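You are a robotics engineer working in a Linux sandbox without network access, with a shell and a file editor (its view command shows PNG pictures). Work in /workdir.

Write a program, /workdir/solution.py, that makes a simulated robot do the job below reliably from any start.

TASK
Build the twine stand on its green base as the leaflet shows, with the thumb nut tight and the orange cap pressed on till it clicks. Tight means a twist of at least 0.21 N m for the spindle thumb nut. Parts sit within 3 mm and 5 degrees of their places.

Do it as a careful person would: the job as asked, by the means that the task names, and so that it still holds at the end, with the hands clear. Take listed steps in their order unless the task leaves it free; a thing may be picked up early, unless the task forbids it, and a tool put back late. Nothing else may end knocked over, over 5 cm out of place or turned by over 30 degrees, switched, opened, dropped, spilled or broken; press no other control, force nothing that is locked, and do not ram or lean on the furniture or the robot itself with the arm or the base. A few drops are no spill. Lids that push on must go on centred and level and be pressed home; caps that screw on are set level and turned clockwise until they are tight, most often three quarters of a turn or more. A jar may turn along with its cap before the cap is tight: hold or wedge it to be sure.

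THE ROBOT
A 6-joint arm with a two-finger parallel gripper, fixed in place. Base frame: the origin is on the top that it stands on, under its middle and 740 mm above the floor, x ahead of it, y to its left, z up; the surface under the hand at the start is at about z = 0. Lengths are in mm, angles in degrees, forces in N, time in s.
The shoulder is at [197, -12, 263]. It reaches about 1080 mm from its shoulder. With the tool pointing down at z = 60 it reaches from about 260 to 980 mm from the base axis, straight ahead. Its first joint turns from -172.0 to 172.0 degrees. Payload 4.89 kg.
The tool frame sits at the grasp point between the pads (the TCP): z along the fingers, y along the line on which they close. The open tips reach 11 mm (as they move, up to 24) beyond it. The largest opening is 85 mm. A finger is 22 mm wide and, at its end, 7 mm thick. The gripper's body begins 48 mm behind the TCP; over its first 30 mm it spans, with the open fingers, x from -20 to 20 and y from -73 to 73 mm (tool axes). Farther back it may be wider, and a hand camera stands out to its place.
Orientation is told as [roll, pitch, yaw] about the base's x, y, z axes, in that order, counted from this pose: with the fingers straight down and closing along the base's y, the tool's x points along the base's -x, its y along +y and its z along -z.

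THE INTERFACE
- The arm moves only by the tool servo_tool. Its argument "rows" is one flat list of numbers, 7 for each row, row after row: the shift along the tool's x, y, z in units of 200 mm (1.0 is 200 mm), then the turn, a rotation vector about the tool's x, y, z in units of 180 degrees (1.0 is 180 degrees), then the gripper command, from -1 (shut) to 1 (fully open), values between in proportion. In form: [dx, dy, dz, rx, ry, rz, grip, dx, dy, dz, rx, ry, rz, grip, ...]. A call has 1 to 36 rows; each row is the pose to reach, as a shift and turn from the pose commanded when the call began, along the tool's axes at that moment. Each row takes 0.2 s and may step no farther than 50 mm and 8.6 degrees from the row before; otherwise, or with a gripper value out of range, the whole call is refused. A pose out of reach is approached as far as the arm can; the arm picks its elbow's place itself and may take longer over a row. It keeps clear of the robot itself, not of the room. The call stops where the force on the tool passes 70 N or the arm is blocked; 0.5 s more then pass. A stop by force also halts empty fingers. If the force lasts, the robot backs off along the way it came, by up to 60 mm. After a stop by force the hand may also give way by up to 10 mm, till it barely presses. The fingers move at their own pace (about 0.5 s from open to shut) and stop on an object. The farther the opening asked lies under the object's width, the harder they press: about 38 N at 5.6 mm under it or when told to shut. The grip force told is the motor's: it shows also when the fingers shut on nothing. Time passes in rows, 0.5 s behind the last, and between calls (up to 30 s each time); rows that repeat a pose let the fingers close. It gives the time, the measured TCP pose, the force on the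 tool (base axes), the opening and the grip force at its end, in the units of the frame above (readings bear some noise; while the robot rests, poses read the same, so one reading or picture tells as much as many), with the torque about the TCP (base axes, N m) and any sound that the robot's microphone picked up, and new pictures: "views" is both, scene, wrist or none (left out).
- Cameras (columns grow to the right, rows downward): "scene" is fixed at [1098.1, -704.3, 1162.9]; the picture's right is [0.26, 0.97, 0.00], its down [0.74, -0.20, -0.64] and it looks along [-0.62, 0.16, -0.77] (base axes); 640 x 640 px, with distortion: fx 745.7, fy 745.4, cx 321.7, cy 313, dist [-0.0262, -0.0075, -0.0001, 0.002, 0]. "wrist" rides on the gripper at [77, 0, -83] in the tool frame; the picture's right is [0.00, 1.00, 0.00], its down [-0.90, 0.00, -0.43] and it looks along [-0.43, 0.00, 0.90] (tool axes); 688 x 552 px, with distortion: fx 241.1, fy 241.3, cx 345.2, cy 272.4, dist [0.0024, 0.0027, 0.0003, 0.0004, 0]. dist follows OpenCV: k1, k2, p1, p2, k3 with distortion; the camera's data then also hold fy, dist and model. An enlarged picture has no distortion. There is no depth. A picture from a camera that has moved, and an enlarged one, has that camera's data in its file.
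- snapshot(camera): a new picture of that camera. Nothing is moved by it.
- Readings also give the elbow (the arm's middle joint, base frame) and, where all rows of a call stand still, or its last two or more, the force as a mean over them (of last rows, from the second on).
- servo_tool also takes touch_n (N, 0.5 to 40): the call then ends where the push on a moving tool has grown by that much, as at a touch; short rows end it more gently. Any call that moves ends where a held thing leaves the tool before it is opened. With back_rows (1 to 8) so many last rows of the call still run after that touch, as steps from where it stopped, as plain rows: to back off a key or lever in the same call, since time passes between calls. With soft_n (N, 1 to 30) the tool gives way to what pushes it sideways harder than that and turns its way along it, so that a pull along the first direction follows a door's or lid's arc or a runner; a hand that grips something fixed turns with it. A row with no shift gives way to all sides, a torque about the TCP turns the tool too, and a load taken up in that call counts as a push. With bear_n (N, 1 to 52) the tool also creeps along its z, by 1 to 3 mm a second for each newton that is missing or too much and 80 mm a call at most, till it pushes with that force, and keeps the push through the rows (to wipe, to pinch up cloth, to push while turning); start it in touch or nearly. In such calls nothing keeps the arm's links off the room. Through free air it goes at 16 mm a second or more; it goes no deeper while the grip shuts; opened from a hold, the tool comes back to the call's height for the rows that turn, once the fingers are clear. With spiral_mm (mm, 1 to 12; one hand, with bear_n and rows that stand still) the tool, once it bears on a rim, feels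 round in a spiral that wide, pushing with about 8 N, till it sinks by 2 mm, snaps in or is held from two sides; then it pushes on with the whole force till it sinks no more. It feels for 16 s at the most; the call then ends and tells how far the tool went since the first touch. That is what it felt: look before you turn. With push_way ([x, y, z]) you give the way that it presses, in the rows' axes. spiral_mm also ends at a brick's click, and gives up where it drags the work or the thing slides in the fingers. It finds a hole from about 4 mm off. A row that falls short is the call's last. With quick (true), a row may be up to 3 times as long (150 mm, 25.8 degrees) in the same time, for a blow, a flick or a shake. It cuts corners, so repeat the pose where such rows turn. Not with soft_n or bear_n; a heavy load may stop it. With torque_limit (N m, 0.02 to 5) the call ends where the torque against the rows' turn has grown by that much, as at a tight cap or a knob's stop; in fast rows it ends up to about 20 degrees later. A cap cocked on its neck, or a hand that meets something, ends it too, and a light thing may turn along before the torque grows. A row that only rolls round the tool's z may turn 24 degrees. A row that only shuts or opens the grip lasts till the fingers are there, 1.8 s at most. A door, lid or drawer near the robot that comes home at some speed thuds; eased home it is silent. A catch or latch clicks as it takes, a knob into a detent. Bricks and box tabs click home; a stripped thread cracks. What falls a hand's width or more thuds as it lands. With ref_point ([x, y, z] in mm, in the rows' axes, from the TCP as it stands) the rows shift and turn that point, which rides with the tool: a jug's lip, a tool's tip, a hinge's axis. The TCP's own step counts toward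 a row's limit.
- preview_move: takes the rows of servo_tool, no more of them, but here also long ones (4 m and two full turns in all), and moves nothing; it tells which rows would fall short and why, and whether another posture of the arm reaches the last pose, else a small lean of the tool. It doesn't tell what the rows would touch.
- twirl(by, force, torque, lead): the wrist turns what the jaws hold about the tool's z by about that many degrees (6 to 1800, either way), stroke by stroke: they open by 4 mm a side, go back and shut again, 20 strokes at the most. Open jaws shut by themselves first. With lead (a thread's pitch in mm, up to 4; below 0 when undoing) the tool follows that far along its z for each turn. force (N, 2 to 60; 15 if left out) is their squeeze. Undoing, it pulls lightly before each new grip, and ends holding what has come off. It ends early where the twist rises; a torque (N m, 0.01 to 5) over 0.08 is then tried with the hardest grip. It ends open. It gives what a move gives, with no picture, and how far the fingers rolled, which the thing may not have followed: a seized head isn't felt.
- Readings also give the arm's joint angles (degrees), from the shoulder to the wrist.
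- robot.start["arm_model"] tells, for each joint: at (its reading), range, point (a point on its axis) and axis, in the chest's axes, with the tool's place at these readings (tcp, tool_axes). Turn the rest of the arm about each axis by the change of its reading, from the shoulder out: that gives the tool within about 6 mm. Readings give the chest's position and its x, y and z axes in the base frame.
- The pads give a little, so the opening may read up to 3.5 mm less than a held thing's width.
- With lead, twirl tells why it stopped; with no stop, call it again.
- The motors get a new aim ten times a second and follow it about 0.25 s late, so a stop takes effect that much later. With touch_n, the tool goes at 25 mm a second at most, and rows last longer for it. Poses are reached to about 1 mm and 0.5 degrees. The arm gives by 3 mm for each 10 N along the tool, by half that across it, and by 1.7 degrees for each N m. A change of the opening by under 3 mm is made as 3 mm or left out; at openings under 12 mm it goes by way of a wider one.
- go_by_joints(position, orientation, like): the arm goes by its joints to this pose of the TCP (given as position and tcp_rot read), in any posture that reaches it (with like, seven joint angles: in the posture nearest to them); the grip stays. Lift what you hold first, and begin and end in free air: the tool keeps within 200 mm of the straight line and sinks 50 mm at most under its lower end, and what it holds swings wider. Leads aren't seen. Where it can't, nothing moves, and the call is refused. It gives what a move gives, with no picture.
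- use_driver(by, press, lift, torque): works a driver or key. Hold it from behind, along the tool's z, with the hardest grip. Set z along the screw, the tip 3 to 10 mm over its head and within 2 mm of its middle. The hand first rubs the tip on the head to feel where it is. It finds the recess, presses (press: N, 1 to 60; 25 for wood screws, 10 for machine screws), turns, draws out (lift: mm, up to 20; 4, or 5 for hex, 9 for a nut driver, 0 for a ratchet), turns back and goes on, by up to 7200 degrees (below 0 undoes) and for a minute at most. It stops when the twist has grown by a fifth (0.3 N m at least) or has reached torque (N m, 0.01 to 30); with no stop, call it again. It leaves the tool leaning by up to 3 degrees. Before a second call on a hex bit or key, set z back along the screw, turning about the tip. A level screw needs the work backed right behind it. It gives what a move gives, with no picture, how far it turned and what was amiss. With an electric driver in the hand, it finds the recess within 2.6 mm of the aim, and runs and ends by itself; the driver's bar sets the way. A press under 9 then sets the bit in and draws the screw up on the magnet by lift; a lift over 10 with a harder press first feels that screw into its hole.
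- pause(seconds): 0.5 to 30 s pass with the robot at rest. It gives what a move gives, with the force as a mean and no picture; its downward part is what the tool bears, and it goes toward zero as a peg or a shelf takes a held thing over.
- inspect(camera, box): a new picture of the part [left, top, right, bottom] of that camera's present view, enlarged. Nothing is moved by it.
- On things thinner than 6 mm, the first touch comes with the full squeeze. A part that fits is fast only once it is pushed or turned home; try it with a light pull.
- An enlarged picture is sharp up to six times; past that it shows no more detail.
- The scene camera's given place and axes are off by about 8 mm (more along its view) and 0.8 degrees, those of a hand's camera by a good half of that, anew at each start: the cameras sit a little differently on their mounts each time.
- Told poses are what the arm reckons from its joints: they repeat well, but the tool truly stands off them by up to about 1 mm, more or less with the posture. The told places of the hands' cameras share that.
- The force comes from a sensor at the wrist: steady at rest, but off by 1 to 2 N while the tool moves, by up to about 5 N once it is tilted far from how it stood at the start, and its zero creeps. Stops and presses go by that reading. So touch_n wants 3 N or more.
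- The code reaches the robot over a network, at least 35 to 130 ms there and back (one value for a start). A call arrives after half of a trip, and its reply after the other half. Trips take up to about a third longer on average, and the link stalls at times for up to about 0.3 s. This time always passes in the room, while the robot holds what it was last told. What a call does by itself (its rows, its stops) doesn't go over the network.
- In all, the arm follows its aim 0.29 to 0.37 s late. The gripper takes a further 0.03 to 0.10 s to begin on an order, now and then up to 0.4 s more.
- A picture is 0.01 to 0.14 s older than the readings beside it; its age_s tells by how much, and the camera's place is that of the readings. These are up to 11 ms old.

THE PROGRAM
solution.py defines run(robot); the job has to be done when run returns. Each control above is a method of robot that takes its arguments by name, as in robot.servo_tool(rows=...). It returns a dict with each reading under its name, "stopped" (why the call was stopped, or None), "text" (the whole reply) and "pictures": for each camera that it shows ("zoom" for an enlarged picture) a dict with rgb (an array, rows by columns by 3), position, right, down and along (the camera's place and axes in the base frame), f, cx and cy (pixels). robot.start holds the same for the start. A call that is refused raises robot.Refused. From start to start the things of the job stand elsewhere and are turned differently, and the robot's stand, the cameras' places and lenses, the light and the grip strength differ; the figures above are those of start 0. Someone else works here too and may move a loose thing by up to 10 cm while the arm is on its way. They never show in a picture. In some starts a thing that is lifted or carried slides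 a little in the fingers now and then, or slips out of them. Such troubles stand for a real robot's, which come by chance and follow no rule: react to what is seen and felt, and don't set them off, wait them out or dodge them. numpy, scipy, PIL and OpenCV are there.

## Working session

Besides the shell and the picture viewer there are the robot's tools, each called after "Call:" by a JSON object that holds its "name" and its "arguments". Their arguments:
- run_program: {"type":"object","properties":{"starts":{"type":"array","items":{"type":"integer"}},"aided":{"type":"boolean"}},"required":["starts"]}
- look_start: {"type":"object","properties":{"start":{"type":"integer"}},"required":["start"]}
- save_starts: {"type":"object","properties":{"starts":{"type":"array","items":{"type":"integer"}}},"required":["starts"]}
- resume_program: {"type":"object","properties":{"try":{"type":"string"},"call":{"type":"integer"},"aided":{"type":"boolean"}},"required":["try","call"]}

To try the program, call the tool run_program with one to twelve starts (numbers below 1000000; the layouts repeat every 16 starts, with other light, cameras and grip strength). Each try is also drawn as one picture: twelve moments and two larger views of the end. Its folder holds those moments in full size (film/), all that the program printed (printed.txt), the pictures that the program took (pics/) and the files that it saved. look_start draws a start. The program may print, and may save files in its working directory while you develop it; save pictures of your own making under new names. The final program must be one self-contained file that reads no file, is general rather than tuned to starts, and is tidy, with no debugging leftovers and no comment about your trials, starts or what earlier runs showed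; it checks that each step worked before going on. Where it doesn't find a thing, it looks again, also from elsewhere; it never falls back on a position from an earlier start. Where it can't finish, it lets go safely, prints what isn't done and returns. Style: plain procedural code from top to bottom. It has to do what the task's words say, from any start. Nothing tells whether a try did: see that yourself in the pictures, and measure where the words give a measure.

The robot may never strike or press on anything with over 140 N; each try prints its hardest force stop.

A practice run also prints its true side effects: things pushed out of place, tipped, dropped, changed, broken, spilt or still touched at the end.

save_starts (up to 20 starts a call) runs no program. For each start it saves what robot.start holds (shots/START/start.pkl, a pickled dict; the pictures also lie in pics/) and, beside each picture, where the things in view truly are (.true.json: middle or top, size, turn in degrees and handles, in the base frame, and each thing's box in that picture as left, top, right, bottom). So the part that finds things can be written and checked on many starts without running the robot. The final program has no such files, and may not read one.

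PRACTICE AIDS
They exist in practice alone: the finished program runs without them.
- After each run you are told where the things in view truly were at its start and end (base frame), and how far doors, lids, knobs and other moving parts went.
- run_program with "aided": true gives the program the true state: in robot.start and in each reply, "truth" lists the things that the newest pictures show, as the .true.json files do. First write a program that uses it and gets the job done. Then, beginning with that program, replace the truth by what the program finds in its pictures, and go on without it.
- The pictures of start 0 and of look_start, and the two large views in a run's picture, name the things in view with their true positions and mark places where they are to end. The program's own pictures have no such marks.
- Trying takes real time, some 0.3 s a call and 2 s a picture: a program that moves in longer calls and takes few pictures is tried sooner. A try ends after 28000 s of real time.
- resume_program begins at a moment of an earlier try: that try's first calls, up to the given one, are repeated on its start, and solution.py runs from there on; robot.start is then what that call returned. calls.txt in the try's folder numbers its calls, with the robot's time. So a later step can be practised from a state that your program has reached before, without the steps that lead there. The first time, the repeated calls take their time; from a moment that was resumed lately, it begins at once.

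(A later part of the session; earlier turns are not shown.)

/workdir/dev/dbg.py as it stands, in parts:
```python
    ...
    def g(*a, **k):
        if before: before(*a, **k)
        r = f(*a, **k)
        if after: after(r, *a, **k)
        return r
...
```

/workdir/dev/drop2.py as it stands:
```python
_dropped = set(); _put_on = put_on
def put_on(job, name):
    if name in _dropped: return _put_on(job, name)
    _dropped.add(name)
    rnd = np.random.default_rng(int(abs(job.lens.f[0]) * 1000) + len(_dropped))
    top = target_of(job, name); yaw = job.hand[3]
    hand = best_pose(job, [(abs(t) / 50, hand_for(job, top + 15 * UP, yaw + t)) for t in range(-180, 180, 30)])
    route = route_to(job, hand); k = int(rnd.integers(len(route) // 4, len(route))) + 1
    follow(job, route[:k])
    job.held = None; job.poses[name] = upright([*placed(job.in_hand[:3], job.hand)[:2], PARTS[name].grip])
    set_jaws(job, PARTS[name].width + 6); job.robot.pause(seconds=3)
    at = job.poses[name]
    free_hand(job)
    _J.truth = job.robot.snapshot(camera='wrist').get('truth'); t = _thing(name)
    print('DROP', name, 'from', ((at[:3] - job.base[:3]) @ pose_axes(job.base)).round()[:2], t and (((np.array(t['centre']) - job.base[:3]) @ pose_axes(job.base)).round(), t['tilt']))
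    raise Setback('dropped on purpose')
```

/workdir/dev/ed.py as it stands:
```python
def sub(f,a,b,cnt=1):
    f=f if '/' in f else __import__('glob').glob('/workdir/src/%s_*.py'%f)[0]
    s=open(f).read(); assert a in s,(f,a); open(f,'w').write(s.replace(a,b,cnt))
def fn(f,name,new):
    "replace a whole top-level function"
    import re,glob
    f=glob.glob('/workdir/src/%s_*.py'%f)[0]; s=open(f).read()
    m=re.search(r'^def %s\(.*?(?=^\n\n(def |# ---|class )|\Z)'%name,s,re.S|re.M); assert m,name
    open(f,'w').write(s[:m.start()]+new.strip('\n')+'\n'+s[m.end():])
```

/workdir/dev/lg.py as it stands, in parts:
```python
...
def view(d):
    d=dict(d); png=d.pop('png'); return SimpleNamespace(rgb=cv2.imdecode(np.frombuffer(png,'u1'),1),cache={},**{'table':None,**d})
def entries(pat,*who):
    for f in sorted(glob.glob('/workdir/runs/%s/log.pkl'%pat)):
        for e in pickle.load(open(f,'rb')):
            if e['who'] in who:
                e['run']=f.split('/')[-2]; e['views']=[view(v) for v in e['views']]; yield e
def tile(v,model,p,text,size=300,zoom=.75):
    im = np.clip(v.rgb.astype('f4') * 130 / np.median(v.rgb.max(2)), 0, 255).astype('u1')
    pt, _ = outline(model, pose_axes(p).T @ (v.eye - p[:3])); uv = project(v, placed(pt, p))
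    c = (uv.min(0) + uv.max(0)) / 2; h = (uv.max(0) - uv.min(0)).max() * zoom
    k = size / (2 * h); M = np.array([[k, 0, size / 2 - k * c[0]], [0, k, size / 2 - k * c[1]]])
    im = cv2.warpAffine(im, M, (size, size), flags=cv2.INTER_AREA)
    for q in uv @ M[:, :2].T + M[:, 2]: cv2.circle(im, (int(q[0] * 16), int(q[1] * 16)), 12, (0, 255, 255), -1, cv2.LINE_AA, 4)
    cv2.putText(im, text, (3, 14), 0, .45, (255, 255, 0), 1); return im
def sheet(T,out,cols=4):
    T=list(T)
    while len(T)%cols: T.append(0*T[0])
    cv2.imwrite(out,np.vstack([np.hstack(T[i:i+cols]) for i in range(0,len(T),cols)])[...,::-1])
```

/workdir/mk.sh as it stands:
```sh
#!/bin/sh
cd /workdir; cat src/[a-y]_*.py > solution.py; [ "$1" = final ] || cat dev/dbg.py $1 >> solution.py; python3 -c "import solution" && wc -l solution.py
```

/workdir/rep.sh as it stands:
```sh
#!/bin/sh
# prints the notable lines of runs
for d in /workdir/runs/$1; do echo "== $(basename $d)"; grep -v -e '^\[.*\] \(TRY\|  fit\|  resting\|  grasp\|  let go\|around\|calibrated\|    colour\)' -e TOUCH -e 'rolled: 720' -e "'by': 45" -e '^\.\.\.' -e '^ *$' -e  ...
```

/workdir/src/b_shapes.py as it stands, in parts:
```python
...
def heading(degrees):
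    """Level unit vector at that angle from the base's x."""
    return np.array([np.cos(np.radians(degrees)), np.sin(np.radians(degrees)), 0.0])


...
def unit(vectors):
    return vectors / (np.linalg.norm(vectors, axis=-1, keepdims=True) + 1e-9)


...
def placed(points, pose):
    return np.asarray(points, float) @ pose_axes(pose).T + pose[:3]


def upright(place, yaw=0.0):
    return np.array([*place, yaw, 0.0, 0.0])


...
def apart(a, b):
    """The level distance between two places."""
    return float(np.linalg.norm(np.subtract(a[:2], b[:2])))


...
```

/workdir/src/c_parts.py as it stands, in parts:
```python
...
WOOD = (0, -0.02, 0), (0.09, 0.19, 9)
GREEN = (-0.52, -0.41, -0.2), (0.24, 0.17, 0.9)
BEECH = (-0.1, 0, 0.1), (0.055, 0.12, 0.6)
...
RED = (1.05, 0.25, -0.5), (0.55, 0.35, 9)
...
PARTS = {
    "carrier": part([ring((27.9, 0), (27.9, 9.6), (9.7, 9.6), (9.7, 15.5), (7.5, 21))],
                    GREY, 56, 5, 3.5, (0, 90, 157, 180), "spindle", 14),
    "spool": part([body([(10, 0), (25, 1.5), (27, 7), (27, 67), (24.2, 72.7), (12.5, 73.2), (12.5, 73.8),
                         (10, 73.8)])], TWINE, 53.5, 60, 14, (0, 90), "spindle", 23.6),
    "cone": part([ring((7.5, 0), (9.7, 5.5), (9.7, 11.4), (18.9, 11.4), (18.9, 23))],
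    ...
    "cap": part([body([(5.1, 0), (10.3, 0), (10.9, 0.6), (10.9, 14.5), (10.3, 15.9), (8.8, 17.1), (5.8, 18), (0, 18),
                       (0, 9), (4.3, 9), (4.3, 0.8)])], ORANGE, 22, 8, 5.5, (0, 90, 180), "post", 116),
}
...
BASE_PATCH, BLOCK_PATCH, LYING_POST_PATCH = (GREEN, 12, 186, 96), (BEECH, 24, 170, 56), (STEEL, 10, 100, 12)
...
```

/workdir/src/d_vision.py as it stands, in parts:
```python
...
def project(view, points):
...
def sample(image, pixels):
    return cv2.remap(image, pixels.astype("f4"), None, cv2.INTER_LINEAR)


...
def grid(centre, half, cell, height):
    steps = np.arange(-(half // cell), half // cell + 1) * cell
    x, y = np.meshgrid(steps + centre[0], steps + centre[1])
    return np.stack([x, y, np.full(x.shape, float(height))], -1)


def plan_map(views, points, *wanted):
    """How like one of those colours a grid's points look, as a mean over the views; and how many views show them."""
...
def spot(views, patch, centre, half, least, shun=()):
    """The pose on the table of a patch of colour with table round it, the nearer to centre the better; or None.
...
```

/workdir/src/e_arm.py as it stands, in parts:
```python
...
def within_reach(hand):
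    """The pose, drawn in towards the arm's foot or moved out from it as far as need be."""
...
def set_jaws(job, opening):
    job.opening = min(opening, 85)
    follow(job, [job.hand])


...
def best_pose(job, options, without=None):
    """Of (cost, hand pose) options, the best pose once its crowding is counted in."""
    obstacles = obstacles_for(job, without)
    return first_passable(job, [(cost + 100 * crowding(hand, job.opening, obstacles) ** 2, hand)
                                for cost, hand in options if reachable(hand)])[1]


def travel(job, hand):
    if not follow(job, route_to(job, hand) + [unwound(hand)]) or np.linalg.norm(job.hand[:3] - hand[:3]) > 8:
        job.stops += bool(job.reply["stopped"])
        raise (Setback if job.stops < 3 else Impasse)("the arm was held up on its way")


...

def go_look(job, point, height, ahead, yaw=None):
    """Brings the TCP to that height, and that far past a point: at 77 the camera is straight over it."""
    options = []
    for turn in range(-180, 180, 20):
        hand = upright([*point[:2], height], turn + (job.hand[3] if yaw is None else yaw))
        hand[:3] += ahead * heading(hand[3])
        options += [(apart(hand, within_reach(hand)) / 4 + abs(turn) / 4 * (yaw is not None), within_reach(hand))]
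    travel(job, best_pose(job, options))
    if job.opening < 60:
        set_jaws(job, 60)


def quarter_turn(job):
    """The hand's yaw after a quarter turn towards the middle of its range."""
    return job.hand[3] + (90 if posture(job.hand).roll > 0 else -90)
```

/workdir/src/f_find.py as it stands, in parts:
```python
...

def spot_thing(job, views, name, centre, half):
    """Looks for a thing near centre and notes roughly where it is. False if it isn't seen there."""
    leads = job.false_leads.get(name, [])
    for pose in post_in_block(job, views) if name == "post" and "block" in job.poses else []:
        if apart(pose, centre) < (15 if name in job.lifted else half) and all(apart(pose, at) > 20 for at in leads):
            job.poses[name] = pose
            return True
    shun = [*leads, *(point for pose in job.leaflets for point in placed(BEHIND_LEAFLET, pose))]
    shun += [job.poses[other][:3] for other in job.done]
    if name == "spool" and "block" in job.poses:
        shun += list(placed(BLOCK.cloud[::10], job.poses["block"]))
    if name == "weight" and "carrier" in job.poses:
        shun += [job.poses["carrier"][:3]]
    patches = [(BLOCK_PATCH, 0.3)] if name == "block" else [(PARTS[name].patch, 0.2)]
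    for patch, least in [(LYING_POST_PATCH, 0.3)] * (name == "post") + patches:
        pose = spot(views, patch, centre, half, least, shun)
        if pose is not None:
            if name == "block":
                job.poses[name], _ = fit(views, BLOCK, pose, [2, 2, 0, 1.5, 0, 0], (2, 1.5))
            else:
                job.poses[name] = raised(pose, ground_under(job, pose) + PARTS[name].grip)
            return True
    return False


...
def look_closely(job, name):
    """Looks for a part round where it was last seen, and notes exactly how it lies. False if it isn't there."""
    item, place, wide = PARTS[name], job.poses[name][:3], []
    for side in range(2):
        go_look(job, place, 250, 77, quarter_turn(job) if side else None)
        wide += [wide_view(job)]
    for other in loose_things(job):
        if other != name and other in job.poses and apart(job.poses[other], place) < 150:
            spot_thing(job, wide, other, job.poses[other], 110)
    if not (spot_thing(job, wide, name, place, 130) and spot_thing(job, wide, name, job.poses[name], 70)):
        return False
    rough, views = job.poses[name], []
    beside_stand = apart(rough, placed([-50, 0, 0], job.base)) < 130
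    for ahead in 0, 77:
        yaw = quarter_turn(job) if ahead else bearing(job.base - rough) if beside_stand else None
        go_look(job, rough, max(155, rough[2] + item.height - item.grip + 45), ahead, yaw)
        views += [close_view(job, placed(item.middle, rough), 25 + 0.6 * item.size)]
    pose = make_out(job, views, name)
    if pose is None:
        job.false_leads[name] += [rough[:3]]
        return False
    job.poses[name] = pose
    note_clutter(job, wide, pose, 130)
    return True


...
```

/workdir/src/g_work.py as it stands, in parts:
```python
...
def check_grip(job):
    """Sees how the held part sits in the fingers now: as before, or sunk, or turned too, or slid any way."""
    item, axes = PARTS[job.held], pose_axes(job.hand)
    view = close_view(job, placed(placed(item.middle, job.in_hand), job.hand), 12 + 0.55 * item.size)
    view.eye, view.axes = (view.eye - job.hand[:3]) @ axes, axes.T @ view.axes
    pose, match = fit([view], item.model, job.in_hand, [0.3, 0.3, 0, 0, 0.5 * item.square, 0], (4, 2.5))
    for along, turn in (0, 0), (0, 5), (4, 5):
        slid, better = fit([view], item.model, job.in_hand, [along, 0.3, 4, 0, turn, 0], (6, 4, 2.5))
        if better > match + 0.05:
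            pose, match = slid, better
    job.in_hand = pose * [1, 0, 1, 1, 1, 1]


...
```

```bash
cd /workdir && cat > /tmp/e.py <<'E'
exec(open('/workdir/dev/ed.py').read())
sub('c','ORANGE, 22, 8, 5.5, (0, 90, 180)','ORANGE, 22, 8, 5.5, (0, 90, 98, 180)')
sub('g','''        if better > match + 0.05:''','''        # A slide along the line of sight hardly shows, so it takes stronger evidence.
        if better > match + 0.05 + 0.015 * abs((slid - pose)[:3] @ unit(pose[:3] - view.eye)):''')
fn('e','go_look','''
def go_look(job, point, height, ahead, yaw=None):
    """Brings the TCP to that height, and about that far past a point: at 77 the camera is straight over it."""
    options = []
    for turn in range(-180, 180, 20):
        for extra in 0, 60:
            hand = upright([*point[:2], height], turn + (job.hand[3] if yaw is None else yaw))
            hand[:3] += (ahead + extra) * heading(hand[3])
            cost = extra + apart(hand, within_reach(hand)) / 4 + abs(turn) / 4 * (yaw is not None)
            options += [(cost, within_reach(hand))]
    travel(job, best_pose(job, options))
    if job.opening < 60:
        set_jaws(job, 60)
''')
E
python3 /tmp/e.py; cat > /tmp/a.py <<'E'
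exec(open('/workdir/dev/lg.py').read())
T=[]
for e in entries('026_start119','survey'):
    if e['n']<230: continue
    c=np.array([501,189,0.]); patch=PARTS['cone'].patch
    pts=grid(c,60,2,21); like,cnt=plan_map(e['views'],pts,RED); g,_=plan_map(e['views'],pts,WOOD,BEECH,GREEN)
    print(e['n'],len(e['views']),cnt[30,30],like[22:38,22:38].mean(),g.mean(),[l for l in (.3,.2,.15,.1,.05) if spot(e['views'],patch,c,60,l) is not None][:1], [spot([v],patch,c,60,.2) is not None for v in e['views']])
    if e['n']<240:
      for v in e['views']:
        im=sample(v.rgb[:290],project(v,grid(c,100,1,21))); T.append(np.clip(im*2.,0,255).astype('u1'))
sheet(T,'pics/s.png',6)
E
python3 /tmp/a.py
```

```text
237 6 2.0 0.7589548 0.2638112 [0.2] [False, True, False, True, False, False]
259 5 2.0 0.7250669 0.26000336 [0.2] [False, False, True, False, False]
281 5 3.0 0.7091309 0.27292112 [0.2] [False, True, True, False, False]
303 5 1.0 0.83955264 0.27835968 [0.2] [True, False, False, False, False]
325 5 2.0 0.7465792 0.27171922 [0.2] [True, False, True, False, False]
347 5 3.0 0.6807727 0.29269946 [0.2] [False, False, True, False, False]
369 5 2.0 0.5870627 0.2888192 [0.15] [False, False, True, False, False]
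```

View /workdir/pics/s.png

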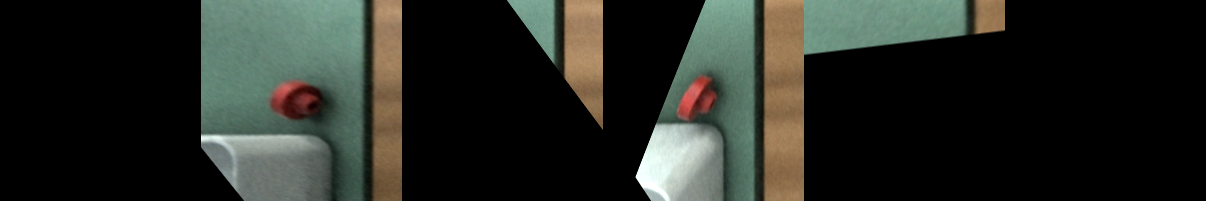

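```bash
cd /workdir && for d in runs/025_* runs/026_* runs/019_*; do echo $d $(grep -m1 -o "leaflets.*" $d/printed.txt) $(grep -m1 calibrated $d/printed.txt | sed 's/.*\] \[//' | cut -c1-34); done
```

```text
runs/025_start100 leaflets [[93.0, -708.0, 0.0, 45.0], [473.0, -223.0, 0.0, 225.0]] 295.43 -560.36 0.02 314.8
runs/025_start101 leaflets [[594.0, -421.0, 0.0, 87.0], [639.0, 184.0, 0.0, 270.0]] 704.23 -187.69 0.02 0.06
runs/025_start102 leaflets [[728.0, -413.0, 0.0, 90.0], [533.0, 172.0, 0.0, 270.0]] 704.32 -187.53 -0.01 0.07
runs/025_start103 leaflets [[943.0, 262.0, 0.0, 273.0], [1273.0, 42.0, 0.0, 177.0], [848.0, -328.0, 0.0, 90.0]] 845.04 38.35 0.01 179.97 0.
runs/025_start104 leaflets [[602.0, -379.0, 0.0, 90.0]] 703.87 -187.54 -0.01 -0.13
runs/025_start105 leaflets [[671.0, -424.0, 0.0, 90.0], [506.0, 161.0, 0.0, 270.0]] 704.53 -187.58 -0.02 0.08
runs/025_start106 leaflets [[689.0, -435.0, 0.0, 87.0]] 705.48 -188.61 0.02 -0.18
runs/025_start107 leaflets [[860.0, 10.0, 0.0, 273.0]] 795.34 -212.03 -0.02 180.05
runs/025_start108 leaflets [[717.0, -418.0, 0.0, 90.0], [327.0, -328.0, 0.0, 12.0], [677.0, 167.0, 0.0, 270.0]] 704.26 -187.19 -0.02 0.01
runs/025_start109 leaflets [[740.0, -415.0, 0.0, 93.0], [325.0, -330.0, 0.0, 12.0], [665.0, 170.0, 0.0, 270.0]] 704.5 -188.41 -0.01 -0.2
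runs/025_start110 leaflets [[684.0, -408.0, 0.0, 87.0]] 703.96 -187.4 0.01 -0.09
runs/025_start111 leaflets [[652.0, -378.0, 0.0, 90.0], [602.0, 182.0, 0.0, 270.0]] 653.29 -187.32 0.02 -0.01
runs/026_start112 leaflets [[90.0, -658.0, 0.0, 42.0], [510.0, -268.0, 0.0, 225.0]] 295.11 -560.84 0.01 314.96
runs/026_start113 leaflets [[687.0, -415.0, 0.0, 87.0], [667.0, 170.0, 0.0, 270.0]] 704.17 -188.13 -0.02 0.03
runs/026_start114 leaflets [[569.0, -483.0, 0.0, 90.0], [489.0, 122.0, 0.0, 270.0], [194.0, -503.0, 0.0, 36.0]] 604.85 -237.79 0.01 -0.19
runs/026_start115 leaflets [[720.0, -386.0, 0.0, 90.0], [640.0, 184.0, 0.0, 270.0]] 704.84 -187.4 0.02 0.07
runs/026_start119 leaflets [[938.0, 264.0, 0.0, 273.0]] 844.73 37.91 0.01 180.02 0.
runs/026_start123 leaflets [[850.0, 10.0, 0.0, 270.0], [830.0, -565.0, 0.0, 90.0]] 794.84 -211.76 -0.02 179.97
runs/019_start1 leaflets [[692.0, -406.0, 0.0, 87.0], [657.0, 169.0, 0.0, 270.0]] 704.39 -187.51 0.01 -0.19
runs/019_start14 leaflets [[670.0, -405.0, 0.0, 90.0], [650.0, 170.0, 0.0, 270.0]] 704.21 -186.92 -0.02 -0.02
runs/019_start15 leaflets [[655.0, -372.0, 0.0, 90.0], [455.0, 168.0, 0.0, 270.0]] 653.2 -187.15 0. -0.04
runs/019_start2 leaflets [[565.0, -487.0, 0.0, 90.0], [545.0, 133.0, 0.0, 270.0]] 605.19 -237.91 0.02 -0.08
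runs/019_start3 leaflets [[717.0, -384.0, 0.0, 90.0], [527.0, 171.0, 0.0, 270.0]] 704.2 -187.43 -0.01 -0.09
runs/019_start4 leaflets [[97.0, -699.0, 0.0, 45.0]] 295.52 -560.98 -0.02 315.03
runs/019_start5 leaflets [[593.0, -418.0, 0.0, 87.0]] 705.03 -187.75 -0.01 0.05
runs/019_start6 leaflets [[730.0, -421.0, 0.0, 87.0], [530.0, 169.0, 0.0, 270.0]] 703.81 -187.89 -0.01 -0.08
runs/019_start8 leaflets [[602.0, -384.0, 0.0, 90.0], [652.0, 176.0, 0.0, 270.0]] 705.24 -187.8 0.01 -0.01
```

```bash
cd /workdir && cat > /tmp/a.py <<'E'
exec(open('/workdir/dev/lg.py').read())
for e in entries('026_start119','survey'):
    if e['n']<230 or e['n']>260: continue
    c=np.array([501,189,0.]); patch=PARTS['cone'].patch; cc=placed([-40,0,0],e['base'])
    print([(l,spot(e['views'],patch,c,60,l)) for l in (.25,.22,.2)],[(l,spot(e['views'],patch,cc,520,l)) for l in (.2,.18,.15,.1)])
E
python3 /tmp/a.py
```

```text
[(0.25, None), (0.22, array([495., 189.,   0.,   0.,   0.,   0.])), (0.2, array([495., 189.,   0.,   0.,   0.,   0.]))] [(0.2, array([494.73, 187.93,   0.  ,   0.  ,   0.  ,   0.  ])), (0.18, array([494.73, 187.93,   0.  ,   0.  ,   0.  ,   0.  ])), (0.15, array([494.73, 187.93,   0.  ,   0.  ,   0.  ,   0.  ])), (0.1, array([494.73, 187.93,   0.  ,   0.  ,   0.  ,   0.  ]))]
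[(0.25, None), (0.22, None), (0.2, array([495., 187.,   0.,   0.,   0.,   0.]))] [(0.2, array([494.73, 187.93,   0.  ,   0.  ,   0.  ,   0.  ])), (0.18, array([494.73, 187.93,   0.  ,   0.  ,   0.  ,   0.  ])), (0.15, array([494.73, 187.93,   0.  ,   0.  ,   0.  ,   0.  ])), (0.1, array([494.73, 187.93,   0.  ,   0.  ,   0.  ,   0.  ]))]
```

```bash
cd /workdir && cat > /tmp/e.py <<'E'
exec(open('/workdir/dev/ed.py').read())
sub('f','''def spot_thing(job, views, name, centre, half):''','''def spot_thing(job, views, name, centre, half, least=0.2):''')
sub('f','''    patches = [(BLOCK_PATCH, 0.3)] if name == "block" else [(PARTS[name].patch, 0.2)]
    for patch, least in [(LYING_POST_PATCH, 0.3)] * (name == "post") + patches:
        pose = spot(views, patch, centre, half, least, shun)''','''    patches = [(BLOCK_PATCH, 1.5 * least)] if name == "block" else [(PARTS[name].patch, least)]
    for patch, needed in [(LYING_POST_PATCH, 1.5 * least)] * (name == "post") + patches:
        pose = spot(views, patch, centre, half, needed, shun)''')
sub('f','''    if not (spot_thing(job, wide, name, place, 130) and spot_thing(job, wide, name, job.poses[name], 70)):
        return False
''','''    if not (spot_thing(job, wide, name, place, 130) or spot_thing(job, wide, name, place, 70, 0.1)):
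        return False
    spot_thing(job, wide, name, job.poses[name], 70)
''')
E
python3 /tmp/e.py; ./mk.sh dev/drop2.py
```

```text
1314 solution.py
```

Call:
{"name": "run_program", "arguments": {"starts": [116,117,118,120,121,122], "aided": true}}

```text
start 116: the program ran to its end; ended at 1393 s after 766 calls; force stops 0; side effects: tw nut was dropped, not set down; tw weight was dropped, not set down; tw spool was dropped, not set down; picture: runs/028_start116/film.png
truly, at the start (base frame, mm): spool carrier middle [307.0, -747.0, 11.0], turned 49.0 degrees; twine spool middle [493.0, -659.0, 37.0], turned -5.0 degrees; centring cone middle [249.0, -794.0, 12.0], turned -140.0 degrees; square guide post middle [195.0, -695.0, 61.0], turned 127.0 degrees; guide pulley middle [384.0, -511.0, 7.0], turned 139.0 degrees; drag weight middle [259.0, -388.0, 6.0], turned -95.0 degrees; spindle thumb nut middle [383.0, -654.0, 8.0], turned 34.0 degrees; post cap middle [60.0, -450.0, 9.0], turned 44.0 degrees
truly, at the end (base frame, mm): spool carrier middle [295.0, -561.0, 24.0], turned -20.0 degrees; twine spool middle [295.0, -561.0, 61.0], turned -93.0 degrees; centring cone middle [295.0, -561.0, 98.0], turned -169.0 degrees; square guide post middle [223.0, -489.0, 69.0], turned 135.0 degrees; guide pulley middle [223.0, -488.0, 96.0], turned 101.0 degrees; drag weight middle [223.0, -488.0, 109.0], turned -95.0 degrees; spindle thumb nut middle [295.0, -561.0, 118.0], turned 17.0 degrees; post cap middle [223.0, -489.0, 124.0], turned 152.0 degrees; drilled beech block middle [165.0, -656.0, 13.0], turned 128.0 degrees; medium round battery middle [43.0, -358.0, 25.0], turned 160.0 degrees; medium round battery middle [-10.0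, -411.0, 25.0], turned -175.0 degrees; large round battery middle [21.0, -286.0, 31.0], turned 85.0 degrees; large round battery middle [-32.0, -339.0, 31.0], turned 110.0 degrees; twine stand leaflet middle [27.0, -772.0, 133.0], turned 135.0 degrees; large round battery middle [-85.0, -392.0, 31.0], turned 135.0 degrees
                                                                                                                                                                                                                                                                                                                                                                                                                                                                                                                                                                                                                                                                                                                                                                                                                                                                                                                                                                                                                                                                                                                                                                                                                                                                                                                                                                                                                                                                                                                                                                                                                                                                                                                                                                                                                                                                                                                                                                                                                                                                                                                                                           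                                                                                                                                                                                                                                                                                                                                                                                                                      
cpu 250 calls 766

start 117: the program ran to its end; ended at 1137 s after 635 calls; force stops 0; side effects: tw spool was dropped, not set down; tw nut was dropped, not set down; tw weight was dropped, not set down; picture: runs/028_start117/film.png
truly, at the start (base frame, mm): spool carrier middle [864.0, -341.0, 11.0], turned -15.0 degrees; twine spool middle [881.0, -250.0, 37.0], turned -53.0 degrees; centring cone middle [465.0, -357.0, 12.0], turned 59.0 degrees; square guide post middle [711.0, -328.0, 61.0], turned 166.0 degrees; guide pulley middle [506.0, -349.0, 7.0], turned 122.0 degrees; drag weight middle [528.0, -244.0, 6.0], turned -3.0 degrees; spindle thumb nut middle [512.0, -292.0, 8.0], turned -102.0 degrees; post cap middle [933.0, -180.0, 9.0], turned 85.0 degrees; large round battery middle [316.0, -188.0, 31.0], turned 130.0 degrees
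truly, at the end (base frame, mm): spool carrier middle [704.0, -187.0, 24.0], turned 54.0 degrees; twine spool middle [704.0, -188.0, 61.0], turned -54.0 degrees; centring cone middle [704.0, -188.0, 98.0], turned 73.0 degrees; square guide post middle [602.0, -188.0, 69.0], turned -180.0 degrees; guide pulley middle [602.0, -187.0, 96.0], turned -175.0 degrees; drag weight middle [602.0, -188.0, 109.0], turned -165.0 degrees; spindle thumb nut middle [704.0, -188.0, 118.0], turned -70.0 degrees; post cap middle [602.0, -188.0, 124.0], turned -72.0 degrees; drilled beech block middle [663.0, -317.0, 13.0], turned 166.0 degrees; medium round battery middle [382.0, -223.0, 25.0], turned -155.0 degrees; medium round battery middle [382.0, -298.0, 25.0], turned -130.0 degrees; large round battery middle [316.0, -188.0, 31.0], turned 130.0 degrees; twine stand leaflet middle [590.0, -514.0, 133.0], turned 178.0 degrees; large round battery middle [316.0, -263.0, 31.0], turned 155.0 degrees; large round battery middle [316.0, -338.0, 31.0], turned -180.0 degrees
                                                                                                                                                                                                                                                                                                                                                                                                                                                                                                                                                                                                                                                                                                                                                                                                                                                                                                                                                                                                                                                                                                                                                                                                                                                                                                                                                                             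                                                                                                                                                                                                                                                                                                                                                                                                                                                                                                                                                                                                                                                                                                                                                                                                                                                                                                                                                                                                                                                                                                                                                                                                    
cpu 239 calls 635

start 118: the program ran to its end; ended at 1873 s after 944 calls; force stops 0; side effects: tw weight was dropped, not set down; tw post was dropped, not set down; tw nut was dropped, not set down; tw spool was dropped, not set down; picture: runs/028_start118/film.png
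truly, at the start (base frame, mm): spool carrier middle [832.0, -58.0, 11.0], turned 127.0 degrees; twine spool middle [875.0, -231.0, 37.0], turned -138.0 degrees; centring cone middle [606.0, -261.0, 13.0], turned 92.0 degrees; square guide post middle [714.0, -327.0, 61.0], turned -180.0 degrees; guide pulley middle [443.0, -180.0, 7.0], turned 41.0 degrees; drag weight middle [522.0, -256.0, 6.0], turned -160.0 degrees; spindle thumb nut middle [657.0, -42.0, 8.0], turned -126.0 degrees; post cap middle [780.0, -345.0, 9.0], turned -165.0 degrees; medium round battery middle [382.0, -298.0, 25.0], turned -130.0 degrees; medium round battery middle [382.0, -223.0, 25.0], turned -155.0 degrees; large round battery middle [316.0, -338.0, 31.0], turned -180.0 degrees; large round battery middle [316.0, -263.0, 31.0], turned 155.0 degrees; large round battery middle [316.0, -188.0, 31.0], turned 130.0 degrees; drilled beech block middle [664.0, -328.0, 13.0], turned -180.0 degrees; twine stand leaflet middle [723.0, -516.0, 133.0], turned 178.0 degrees; battery case lid middle [144.0, -343.0, 43.0], turned -180.0 degrees
truly, at the end (base frame, mm): spool carrier middle [704.0, -188.0, 24.0], turned 71.0 degrees; twine spool middle [705.0, -187.0, 61.0], turned 139.0 degrees; centring cone middle [704.0, -187.0, 98.0], turned -180.0 degrees; square guide post middle [602.0, -188.0, 69.0], turned -90.0 degrees; guide pulley middle [603.0, -188.0, 96.0], turned 8.0 degrees; drag weight middle [603.0, -188.0, 109.0], turned 104.0 degrees; spindle thumb nut middle [704.0, -187.0, 118.0], turned -151.0 degrees; post cap middle [602.0, -188.0, 124.0], turned 90.0 degrees; drilled beech block middle [672.0, -339.0, 13.0], turned -176.0 degrees; medium round battery middle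 [382.0, -223.0, 25.0], turned -155.0 degrees; medium round battery middle [382.0, -298.0, 25.0], turned -130.0 degrees; large round battery middle [316.0, -188.0, 31.0], turned 130.0 degrees; large round battery middle [316.0, -263.0, 31.0], turned 155.0 degrees; twine stand leaflet middle [723.0, -516.0, 133.0], turned 178.0 degrees; large round battery middle [316.0, -338.0, 31.0], turned -180.0 degrees
                                                                                                                                                                                                                                                                                                                                                                                                                                                                                                                                                                                                                                                                                                                                                                                                                                                                                                                                                                                                                                                                                                                                                                                                                                                                                                                                                                                                                                                                                                                                                                                                                                                                                                                                                                                                                                                                                                                                                                                                                                                                      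                                                                                                                                                                                                                                                                                                                                                                                                                                                                                                           
cpu 360 calls 944

start 120: the program ran to its end; ended at 1280 s after 722 calls; force stops 0; side effects: tw weight was dropped, not set down; tw nut was dropped, not set down; tw spool was dropped, not set down; picture: runs/028_start120/film.png
truly, at the start (base frame, mm): spool carrier middle [876.0, -190.0, 11.0], turned -118.0 degrees; twine spool middle [644.0, -66.0, 37.0], turned 88.0 degrees; centring cone middle [485.0, -111.0, 12.0], turned -89.0 degrees; square guide post middle [729.0, -325.0, 61.0], turned -179.0 degrees; guide pulley middle [509.0, -275.0, 7.0], turned -72.0 degrees; drag weight middle [458.0, -185.0, 6.0], turned 97.0 degrees; spindle thumb nut middle [511.0, -14.0, 8.0], turned -19.0 degrees; post cap middle [654.0, -261.0, 9.0], turned -7.0 degrees; large round battery middle [317.0, -338.0, 31.0], turned -180.0 degrees; large round battery middle [317.0, -263.0, 31.0], turned 155.0 degrees; medium round battery middle [383.0, -298.0, 25.0], turned -130.0 degrees; medium round battery middle [383.0, -223.0, 25.0], turned -155.0 degrees; large round battery middle [317.0, -188.0, 31.0], turned 130.0 degrees; battery case lid middle [145.0, -343.0, 43.0], turned 180.0 degrees; battery leaflet middle [145.0, -527.0, 133.0], turned 180.0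 degrees; battery case middle [145.0, -188.0, 17.0], turned -180.0 degrees
truly, at the end (base frame, mm): spool carrier middle [705.0, -188.0, 24.0], turned 177.0 degrees; twine spool middle [706.0, -188.0, 61.0], turned 21.0 degrees; centring cone middle [705.0, -188.0, 98.0], turned -136.0 degrees; square guide post middle [603.0, -188.0, 69.0], turned 180.0 degrees; guide pulley middle [603.0, -188.0, 96.0], turned -105.0 degrees; drag weight middle [603.0, -188.0, 109.0], turned 72.0 degrees; spindle thumb nut middle [705.0, -188.0, 118.0], turned -49.0 degrees; post cap middle [603.0, -188.0, 124.0], turned 157.0 degrees; drilled beech block middle [679.0, -326.0, 13.0], turned -179.0 degrees; medium round battery middle [383.0, -223.0, 25.0], turned -155.0 degrees; medium round battery middle [383.0, -298.0, 25.0], turned -130.0 degrees; twine stand leaflet middle [603.0, -483.0, 133.0], turned -180.0 degrees; large round battery middle [317.0, -188.0, 31.0], turned 130.0 degrees; large round battery middle [317.0, -263.0, 31.0], turned 155.0 degrees; large round battery middle [317.0, -338.0, 31.0], turned -180.0 degrees
                                                                                                                                                                                                                                                                                                                                                                                                                                                                                                                                                                                                                                                                                                                                                                                                                                                                                                                                                                                                                                                                                                                                                                                                                                                                                                 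                                                                                                                                                                                                                                                                                                                                                                                                                                                                                                                                                                                                                                                                                                                                                                                                                                                                                                                                                                                                                                                                                                                                                                                                                                                                                
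cpu 249 calls 722

start 121: the program ran to its end; ended at 1214 s after 679 calls; force stops 0; side effects: none; picture: runs/028_start121/film.png
truly, at the start (base frame, mm): spool carrier middle [858.0, -293.0, 11.0], turned 31.0 degrees; twine spool middle [876.0, -101.0, 37.0], turned 120.0 degrees; centring cone middle [760.0, -255.0, 13.0], turned -161.0 degrees; square guide post middle [628.0, -299.0, 61.0], turned -179.0 degrees; guide pulley middle [762.0, -110.0, 7.0], turned -15.0 degrees; drag weight middle [401.0, -359.0, 6.0], turned 78.0 degrees; spindle thumb nut middle [578.0, -362.0, 8.0], turned 174.0 degrees; post cap middle [899.0, -195.0, 9.0], turned -62.0 degrees
truly, at the end (base frame, mm): spool carrier middle [705.0, -188.0, 24.0], turned -42.0 degrees; twine spool middle [705.0, -188.0, 61.0], turned 26.0 degrees; centring cone middle [705.0, -188.0, 98.0], turned -137.0 degrees; square guide post middle [602.0, -187.0, 69.0], turned -180.0 degrees; guide pulley middle [602.0, -187.0, 96.0], turned 15.0 degrees; drag weight middle [602.0, -188.0, 109.0], turned 109.0 degrees; spindle thumb nut middle [704.0, -187.0, 118.0], turned -39.0 degrees; post cap middle [602.0, -187.0, 124.0], turned -7.0 degrees; drilled beech block middle [578.0, -300.0, 13.0], turned -179.0 degrees; medium round battery middle [382.0, -223.0, 25.0], turned -155.0 degrees; medium round battery middle [382.0, -298.0, 25.0], turned -130.0 degrees; large round battery middle [316.0, -188.0, 31.0], turned 130.0 degrees; large round battery middle [316.0, -263.0, 31.0], turned 155.0 degrees; twine stand leaflet middle [665.0, -527.0, 133.0], turned -180.0 degrees; large round battery middle [316.0, -338.0, 31.0], turned -180.0 degrees
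                                                                                                                                                                                                                                                                                                                                                                                                                                                                                                                                                                                                                                                                                                                                                                                                                                                                                                                                                                                                                                                                                                                                                                                                                                                                                                                                                                                                                                                                                                                                                                                                                                                                                                                                                                                                                                                                                                                                                                                                                                                                                                                                                                                                                                                                                                                                                                                                                                                                                                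                                                                                 
cpu 251 calls 679

start 122: the program ran to its end; ended at 1301 s after 749 calls; force stops 0; side effects: none; picture: runs/028_start122/film.png
truly, at the start (base frame, mm): spool carrier middle [820.0, -70.0, 11.0], turned 174.0 degrees; twine spool middle [852.0, -324.0, 37.0], turned -29.0 degrees; centring cone middle [734.0, -223.0, 26.0], turned -37.0 degrees; square guide post middle [706.0, -322.0, 61.0], turned 177.0 degrees; guide pulley middle [529.0, -288.0, 7.0], turned 66.0 degrees; drag weight middle [597.0, -253.0, 6.0], turned -97.0 degrees; spindle thumb nut middle [487.0, -219.0, 8.0], turned 107.0 degrees; post cap middle [722.0, -391.0, 9.0], turned 176.0 degrees
truly, at the end (base frame, mm): spool carrier middle [705.0, -188.0, 25.0], turned 22.0 degrees; twine spool middle [705.0, -188.0, 61.0], turned 61.0 degrees; centring cone middle [705.0, -188.0, 98.0], turned 145.0 degrees; square guide post middle [603.0, -188.0, 69.0], turned 180.0 degrees; guide pulley middle [603.0, -188.0, 96.0], turned 54.0 degrees; drag weight middle [603.0, -188.0, 109.0], turned -103.0 degrees; spindle thumb nut middle [705.0, -188.0, 118.0], turned -153.0 degrees; post cap middle [603.0, -188.0, 124.0], turned 49.0 degrees; drilled beech block middle [656.0, -320.0, 13.0], turned 177.0 degrees; medium round battery middle [383.0, -223.0, 25.0], turned -155.0 degrees; medium round battery middle [383.0, -298.0, 25.0], turned -130.0 degrees; large round battery middle [317.0, -188.0, 31.0], turned 130.0 degrees; large round battery middle [317.0, -263.0, 31.0], turned 155.0 degrees; twine stand leaflet middle [665.0, -527.0, 133.0], turned 180.0 degrees;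 large round battery middle [317.0, -338.0, 31.0], turned -180.0 degrees
                                                                                                                                                                                                                                                                                                                                                                                                                                                                                                                                                                                                                                                                                                                                                                                                                                                                                                                                                                                                                                                                                                                                                                                                                                                                                                                                                                                                                                                                                                                                                                                                                                                                                                                                                                                                                                                                                                                                                                                                                                                                                                                                                                                                                                                                                                                                                                                                                       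                                                                                                                                                          
cpu 273 calls 749
```

```bash
cd /workdir; ./rep.sh '028_*' 150 120 | grep -v -e "snap" -e "^cpu" -e "stand is built" -e "leaning" -e "'seconds': 3" -e "heard: thud$" -e "turned over first" | sed -e 's/array//' | awk '/^DROP/{d=$0; next} {if(d!="")print d; d=""; print}' | cut -c1-150
```

```text
== 028_start116
DROP cone from [ 133. -197.] (([ 147., -209., 14.]), 44)
[233 370s] SLID cone [ 0.24 0. -18.31 0. 45. 0. ] -> [ 0.24 -0. -17.43 0. 42.98 0. ] | true-est [ 0.7 0.2 -1. ] tilt 44
DROP weight from [-117. 32.] (([-116., 32., 20.]), 0)
the weight is no longer where it was
the weight is no longer where it was
the cap is no longer where it was
DROP cap from [-146. -2.] (([-229., -16., 9.]), 180)
[681 1218s] SLID cap [ 6.62 -0. -18.76 0. 45. 0. ] -> [ 6.62 0. -19.46 0. 47.98 0. ] | true-est [-0.9 0. 0.5] tilt 98
 call 688 {'bear_n': 5, 'spiral_mm': 4, [214.6, -501.4, 138.3] F [0.6, -0.1, 8.2] w 21.7 | the tool went since the first touch: [4.3, 1.4, -2.4]
 call 695 {'bear_n': 5, 'spiral_mm': 6, [205.9, -502.3, 137.6] F [7.0, -0.3, 8.6] w 21.7 | the tool went since the first touch: [-3.7, 0.4, -0.4]
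 call 702 {'bear_n': 5, 'spiral_mm': 8, [215.3, -498.8, 138.6] F [1.2, -0.8, 6.2] w 21.7 | the tool went since the first touch: [5.7, 3.8, 0.6]
the cap would not go on
== 028_start117
DROP nut from [-116. -64.] (([-117., -63., 11.]), 29)
[297 480s] SLID nut [ -0.32 0. -18.66 0. 25. 0. ] -> [ -0.32 -0. -17.48 0. 29.01 0. ] | true-est [-0.3 0.5 0.4] tilt 29
DROP cap from [22. 2.] (([198., 124., 9.]), 0)
== 028_start118
DROP carrier from [129. 130.] (([130., 127., 11.]), 0)
[106 173s] SLID carrier [ -0.26 -0. -17.1 0. 0. 0. ] -> [ -0.26 0. -22.52 0. 0. 0. ] | true-est [-0.7 -0.2 0.6] tilt 1
DROP post from [-54. -56.] (([-93., -58., 18.]), 78)
the post had to be drawn into the open first
the post had to be drawn into the open first
DROP weight from [-128. -22.] (([-229., -88., 6.]), 180)
the weight is no longer where it was
DROP cap from [-42. -53.] (([ -5., -221., 11.]), 98)
the cap has shifted in the fingers
 call 739 {} [698.3, -287.4, 202.9] F [1.8, -1.1, -0.1] w 12.0 | heard: thud; stopped in row 4: the held thing left the tool
the cap slipped out of the fingers
[761 1476s] SLID cap [ 7.41 0. -18.75 0. 25. 0. ] -> [ 7.41 -0. -18.61 0. 20.81 0. ] | true-est [-1.8 -0.9 -1. ] tilt 98
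 call 771 {'bear_n': 5, 'spiral_mm': 4, [614.5, -182.6, 148.0] F [0.8, -0.1, 4.6] w 21.7 | the tool went since the first touch: [0.2, -1.1, -0.1]
 call 778 {'bear_n': 5, 'spiral_mm': 6, [615.9, -175.9, 148.5] F [0.5, -1.9, 4.9] w 21.7 | the tool went since the first touch: [0.9, 5.9, 0.0]
 call 785 {'bear_n': 5, 'spiral_mm': 8, [615.0, -175.8, 148.3] F [-0.9, -1.6, 5.7] w 21.7 | the tool went since the first touch: [1.1, 5.9, 0.0]
the cap would not go on
 call 849 {'bear_n': 5, 'spiral_mm': 4, [583.9, -188.0, 138.4] F [-2.9, -0.1, 4.5] w 21.7 | the tool went since the first touch: [0.5, 0.1, -1.2]
 call 856 {'bear_n': 5, 'spiral_mm': 6, [586.6, -191.1, 139.0] F [-2.6, 3.0, 3.6] w 21.7 | the tool went since the first touch: [2.9, -3.5, -0.5]
 call 863 {'bear_n': 5, 'spiral_mm': 8, [580.8, -189.0, 138.2] F [1.3, -0.4, 4.4] w 21.7 | the tool went since the first touch: [-2.6, -0.7, -1.3]
the cap would not go on
the cap is no longer where it was
== 028_start120
DROP cone from [-222. 77.] (([-186., 58., 19.]), 90)
 call 241 {'bear_n': 5, 'spiral_mm': 4, [704.7, -173.0, 118.6] F [2.4, -1.2, 2.3] w 36.7 | the tool went since the first touch: [0.3, 0.9, -37.2]; sto
DROP nut from [-130. 116.] (([-130., 116., 8.]), 0)
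[351 716s] SLID post [ -0.06 -0. -12.41 0. 0. 0. ] -> [ 1.32 0. -12.41 0. -2.12 0. ] | true-est [-0.6 -0.6 -0.2] tilt 0
DROP post from [-52. -55.] (([ -47., -153., 32.]), 90)
 call 405 {} [663.9, 67.3, 60.6] F [-2.3, 2.2, -1.1] w 2.9 | stopped in row 6: the held thing left the tool
the post slipped out of the fingers
[431 839s] SLID post [ 7.77 -0. -21.55 0. 45.57 0. ] -> [ 7.81 -0. -21.55 0. 44.02 0. ] | true-est [ 0.7 0.7 -1.2] tilt 1
 call 437 {'bear_n': 5, 'spiral_mm': 4, [604.6, -165.5, 86.4] F [-4.4, -3.2, 7.5] w 12.2 | the tool went since the first touch: [2.0, 1.0, -1.8]
DROP cap from [-87. -33.] (([-267., -94., 11.]), 98)
== 028_start121
DROP cone from [ 57. -70.] (([ 58., -69., 14.]), 44)
[233 364s] SLID cone [ 0.24 0. -18.12 0. 35. 0. ] -> [ 0.24 0. -17.32 0. 32.94 0. ] | true-est [ 0. 0.6 -1.1] tilt 44
 call 271 {} [583.8, -354.9, 174.7] F [0.5, -1.4, -0.8] w 18.9 | stopped in row 4: the held thing left the tool
the nut slipped out of the fingers
 call 295 {} [609.8, -313.2, 175.8] F [0.9, -1.1, 0.1] w 19.2 | heard: thud; stopped in row 6: the held thing left the tool
the nut slipped out of the fingers
DROP cap from [24. -4.] (([ -24., -233., 11.]), 98)
== 028_start122
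DROP carrier from [115. 118.] (([115., 118., 11.]), 0)
 call 134 {} [705.6, -187.6, 165.2] F [0.5, 0.4, 0.3] w 45.5 | heard: thud; stopped in row 9: the held thing left the tool
the carrier slipped out of the fingers
DROP spool from [ 118. -109.] (([ 119., -109., 37.]), 0)
 call 263 {} [649.0, 11.3, 175.4] F [0.5, -0.2, -0.6] w 27.8 | stopped in row 3: the held thing left the tool
the cone slipped out of the fingers
 call 290 {'touch_n': 3} [644.9, -34.7, 57.1] F [-1.0, -2.3, 1.8] w 27.8 | stopped in row 13: the held thing left the tool
the cone slipped out of the fingers
the cone is no longer where it was
 call 358 {} [702.3, -126.0, 176.5] F [0.0, -0.7, -0.8] w 28.1 | heard: thud; stopped in row 8: the held thing left the tool
the cone slipped out of the fingers
 call 418 {} [575.0, -207.2, 176.1] F [0.3, 0.1, 0.1] w 18.9 | heard: thud; stopped in row 5: the held thing left the tool
the nut slipped out of the fingers
DROP pulley from [-176. -100.] (([-176., -100., 7.]), 0)
 call 586 {} [594.1, -200.6, 175.1] F [-0.3, -0.5, 0.1] w 24.1 | stopped in row 11: the held thing left the tool
the pulley slipped out of the fingers
```

```bash
cd /workdir && grep -A60 "DROP cap" runs/028_start118/printed.txt | grep -v -e preview -e "^ *$" -e TRY -e "fit check" -e "fit pick" -e TOUCH | sed -e 's/; the commanded.*//' -e "s/'push_way.*}//" -e 's/  */ /g' | cut -c1-170 | head -24; grep -A40 "DROP post" runs/028_start118/printed.txt | grep -v -e preview -e "^ *$" -e TRY -e "fit check" -e "fit pick" | sed -e 's/; the commanded.*//' -e "s/'push_way.*}//" -e 's/  */ /g' | cut -c1-170 | head -22
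cat > /tmp/a.py <<'E'
exec(open('/workdir/dev/lg.py').read())
T=[]
for e in entries('028_start118','rest'):
    if e['name']=='cap' and 720<e['n']<760 or e['name']=='post' and e['truth']['tilt']>30 and len(T)<4:
        for v in e['views']: T.append(tile(v,PARTS[e['name']].model,e['out'][0],str(e['n']),300,1.0))
sheet(T,'pics/s.png',4)
E
python3 /tmp/a.py
```

```text
DROP cap from [-42. -53.] (array([ -5., -221., 11.]), 98)
dropped on purpose
[717 1383s] around {'block': [672.0, -340.0, 0.0, 4.0], 'cap': [698.0, -405.0, 8.0, 0.0]} leaflets [[726.0, -415.0, 0.0, 90.0], [651.0, 175.0, 0.0, 270.0], [326.0, -335.0
[729 1402s] resting cap [ 700.12 -408.36 11.7 166.53 98. 0. ] m 0.61 | true-est [-0.2 0.1 -0.6] tilt 98
[729 1402s] grasp cap 94 215 [ 705.86 -397.21 33.42 -28.71 17.96 -31.36] [ 7. 0. -24.08 0. -120. 0. ] 29
the cap has shifted in the fingers
 call 739 servo_tool {} [698.3, -287.4, 202.9] F [1.8, -1.1, -0.1] w 12.0 | heard: thud; stopped in row 4: the held thing left the tool
the cap slipped out of the fingers
[752 1443s] leaning cap 86:0.56 86:0.56 85:0.57 93:0.55 93:0.55 93:0.54 58:0.45 58:0.45
[752 1443s] resting cap [ 690.37 -314.1 35.73 25.08 85.14 0. ] m 0.57 | true-est [-1.3 -0.3 1.2] tilt 98
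[752 1443s] grasp cap 96 42 [ 701.87 -308.73 51.09 25.08 60.14 -0. ] [ 7. 0. -18.65 0. 25. 0. ] 38
[761 1476s] SLID cap [ 7.41 0. -18.75 0. 25. 0. ] -> [ 7.41 -0. -18.61 0. 20.81 0. ] | true-est [-1.8 -0.9 -1. ] tilt 98
 call 771 servo_tool {'bear_n': 5, 'spiral_mm': 4, [614.5, -182.6, 148.0] F [0.8, -0.1, 4.6] w 21.7 | the tool went since the first touch: [0.2, -1.1, -0.1]
 call 778 servo_tool {'bear_n': 5, 'spiral_mm': 6, [615.9, -175.9, 148.5] F [0.5, -1.9, 4.9] w 21.7 | the tool went since the first touch: [0.9, 5.9, 0.0]
 call 785 servo_tool {'bear_n': 5, 'spiral_mm': 8, [615.0, -175.8, 148.3] F [-0.9, -1.6, 5.7] w 21.7 | the tool went since the first touch: [1.1, 5.9, 0.0]
the cap would not go on
[790 1573s] let go cap [664.45 -27.14 3.64] F [ 1.1 -0.3 0.5] gf 21.3
[805 1591s] resting cap [663.98 -28.18 10. 0. 180. 0. ] m 0.62 | true-est [0. 0.2 0. ] tilt 180
[805 1591s] grasp cap 372 120 [676.63 -28.18 25.39 0. 60. 0. ] [ 7. 0. -18.65 0. 120. 0. ] 38
the cap has to be turned over first
[818 1627s] let go cap [656.61 -31.49 13.83] F [-1.2 -0.2 0.7] gf 21.6
[833 1646s] resting cap [665.38 -26.12 10.9 29.7 90. 0. ] m 0.62 | true-est [-0.3 -0.4 0.1] tilt 98
[833 1646s] grasp cap 106 44 [672.54 -22.03 29.04 29.7 45. 0. ] [ 7. 0. -18.65 0. 45. 0. ] 38
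 call 849 servo_tool {'bear_n': 5, 'spiral_mm': 4, [583.9, -188.0, 138.4] F [-2.9, -0.1, 4.5] w 21.7 | the tool went since the first touch: [0.5, 0.1, -1.2]
DROP post from [-54. -56.] (array([-93., -58., 18.]), 78)
dropped on purpose
[400 847s] leaning post 76:0.72 76:0.72 102:0.52 91:0.48 91:0.49 102:0.52 98:0.54 65:0.54
[400 847s] resting post [ 605.16 -237.99 20.6 131.51 76.18 0. ] m 0.72 | true-est [ 0. -0.5 -0.5] tilt 78
[400 847s] grasp post 24 1198 [ 600.95 -233.24 31.09 131.51 31.18 0. ] [ 0. 0. -12.26 0. 45. 0. ] 28
 call 405 servo_tool {'touch_n': 4} [577.0, -206.3, 53.9] F [0.2, -0.1, 1.0] w 0.0 | stopped in row 12: TOUCH
the post had to be drawn into the open first
[421 899s] leaning post 78:0.69 81:0.68 101:0.49 101:0.50 93:0.44 104:0.51 94:0.45 78:0.64
[421 899s] resting post [ 600.64 -244.08 18.21 144.83 78.36 0. ] m 0.69 | true-est [0.2 0.2 0.6] tilt 80
[421 899s] grasp post 16 1245 [ 600.05 -243.67 30.44 -35.17 -3.36 0. ] [ 0. 0. -12.26 0. -75. 0. ] 19
the post had to be drawn into the open first
[442 955s] resting post [ 589.85 -258.41 6. 147.23 89.2 0.91] m 0.81 | true-est [ 0.7 -0.6 0.1] tilt 90
[442 955s] grasp post 16 108 [ 591.29 -259.36 27.72 -33.68 -14.2 -0.01] [ -7. 0. -20.63 0. -75. 0. ] 19
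the post has to be turned over first
 call 454 servo_tool {'touch_n': 3} [691.7, 67.0, 27.4] F [-0.7, -0.3, 0.6] w 12.0 | stopped in row 26: TOUCH
[454 984s] let go post [745.42 35.78 6.14] F [-0.7 -0.3 0.6] gf 24.2
[469 1004s] resting post [689.8 68.08 6. 510.56 89.75 0.81] m 0.81 | true-est [ 0.4 -0.6 0. ] tilt 90
[469 1004s] grasp post 30 73 [680.78 73.34 26.47 149.76 44.75 0. ] [ 7. 0. -21.89 0. 45. 0. ] 28
[487 1044s] let go post [ 602.48 -186.9 15.27] F [0.5 0.9 0.1] gf 22.6
[496 1056s] fit height_in_place post d [ 0.13 -0.07 -0.33 0. 0.24 0.3 ] m 0.61 | true-est [ 0.5 -0.7 0.3] tilt 0
[496 1056s] colour post 0.33
[508 1072s] resting pulley [ 443.29 -179.63 7. 0. 0. 0. ] m 0.74 | true-est [-0.3 -0.4 0. ] tilt 0
```

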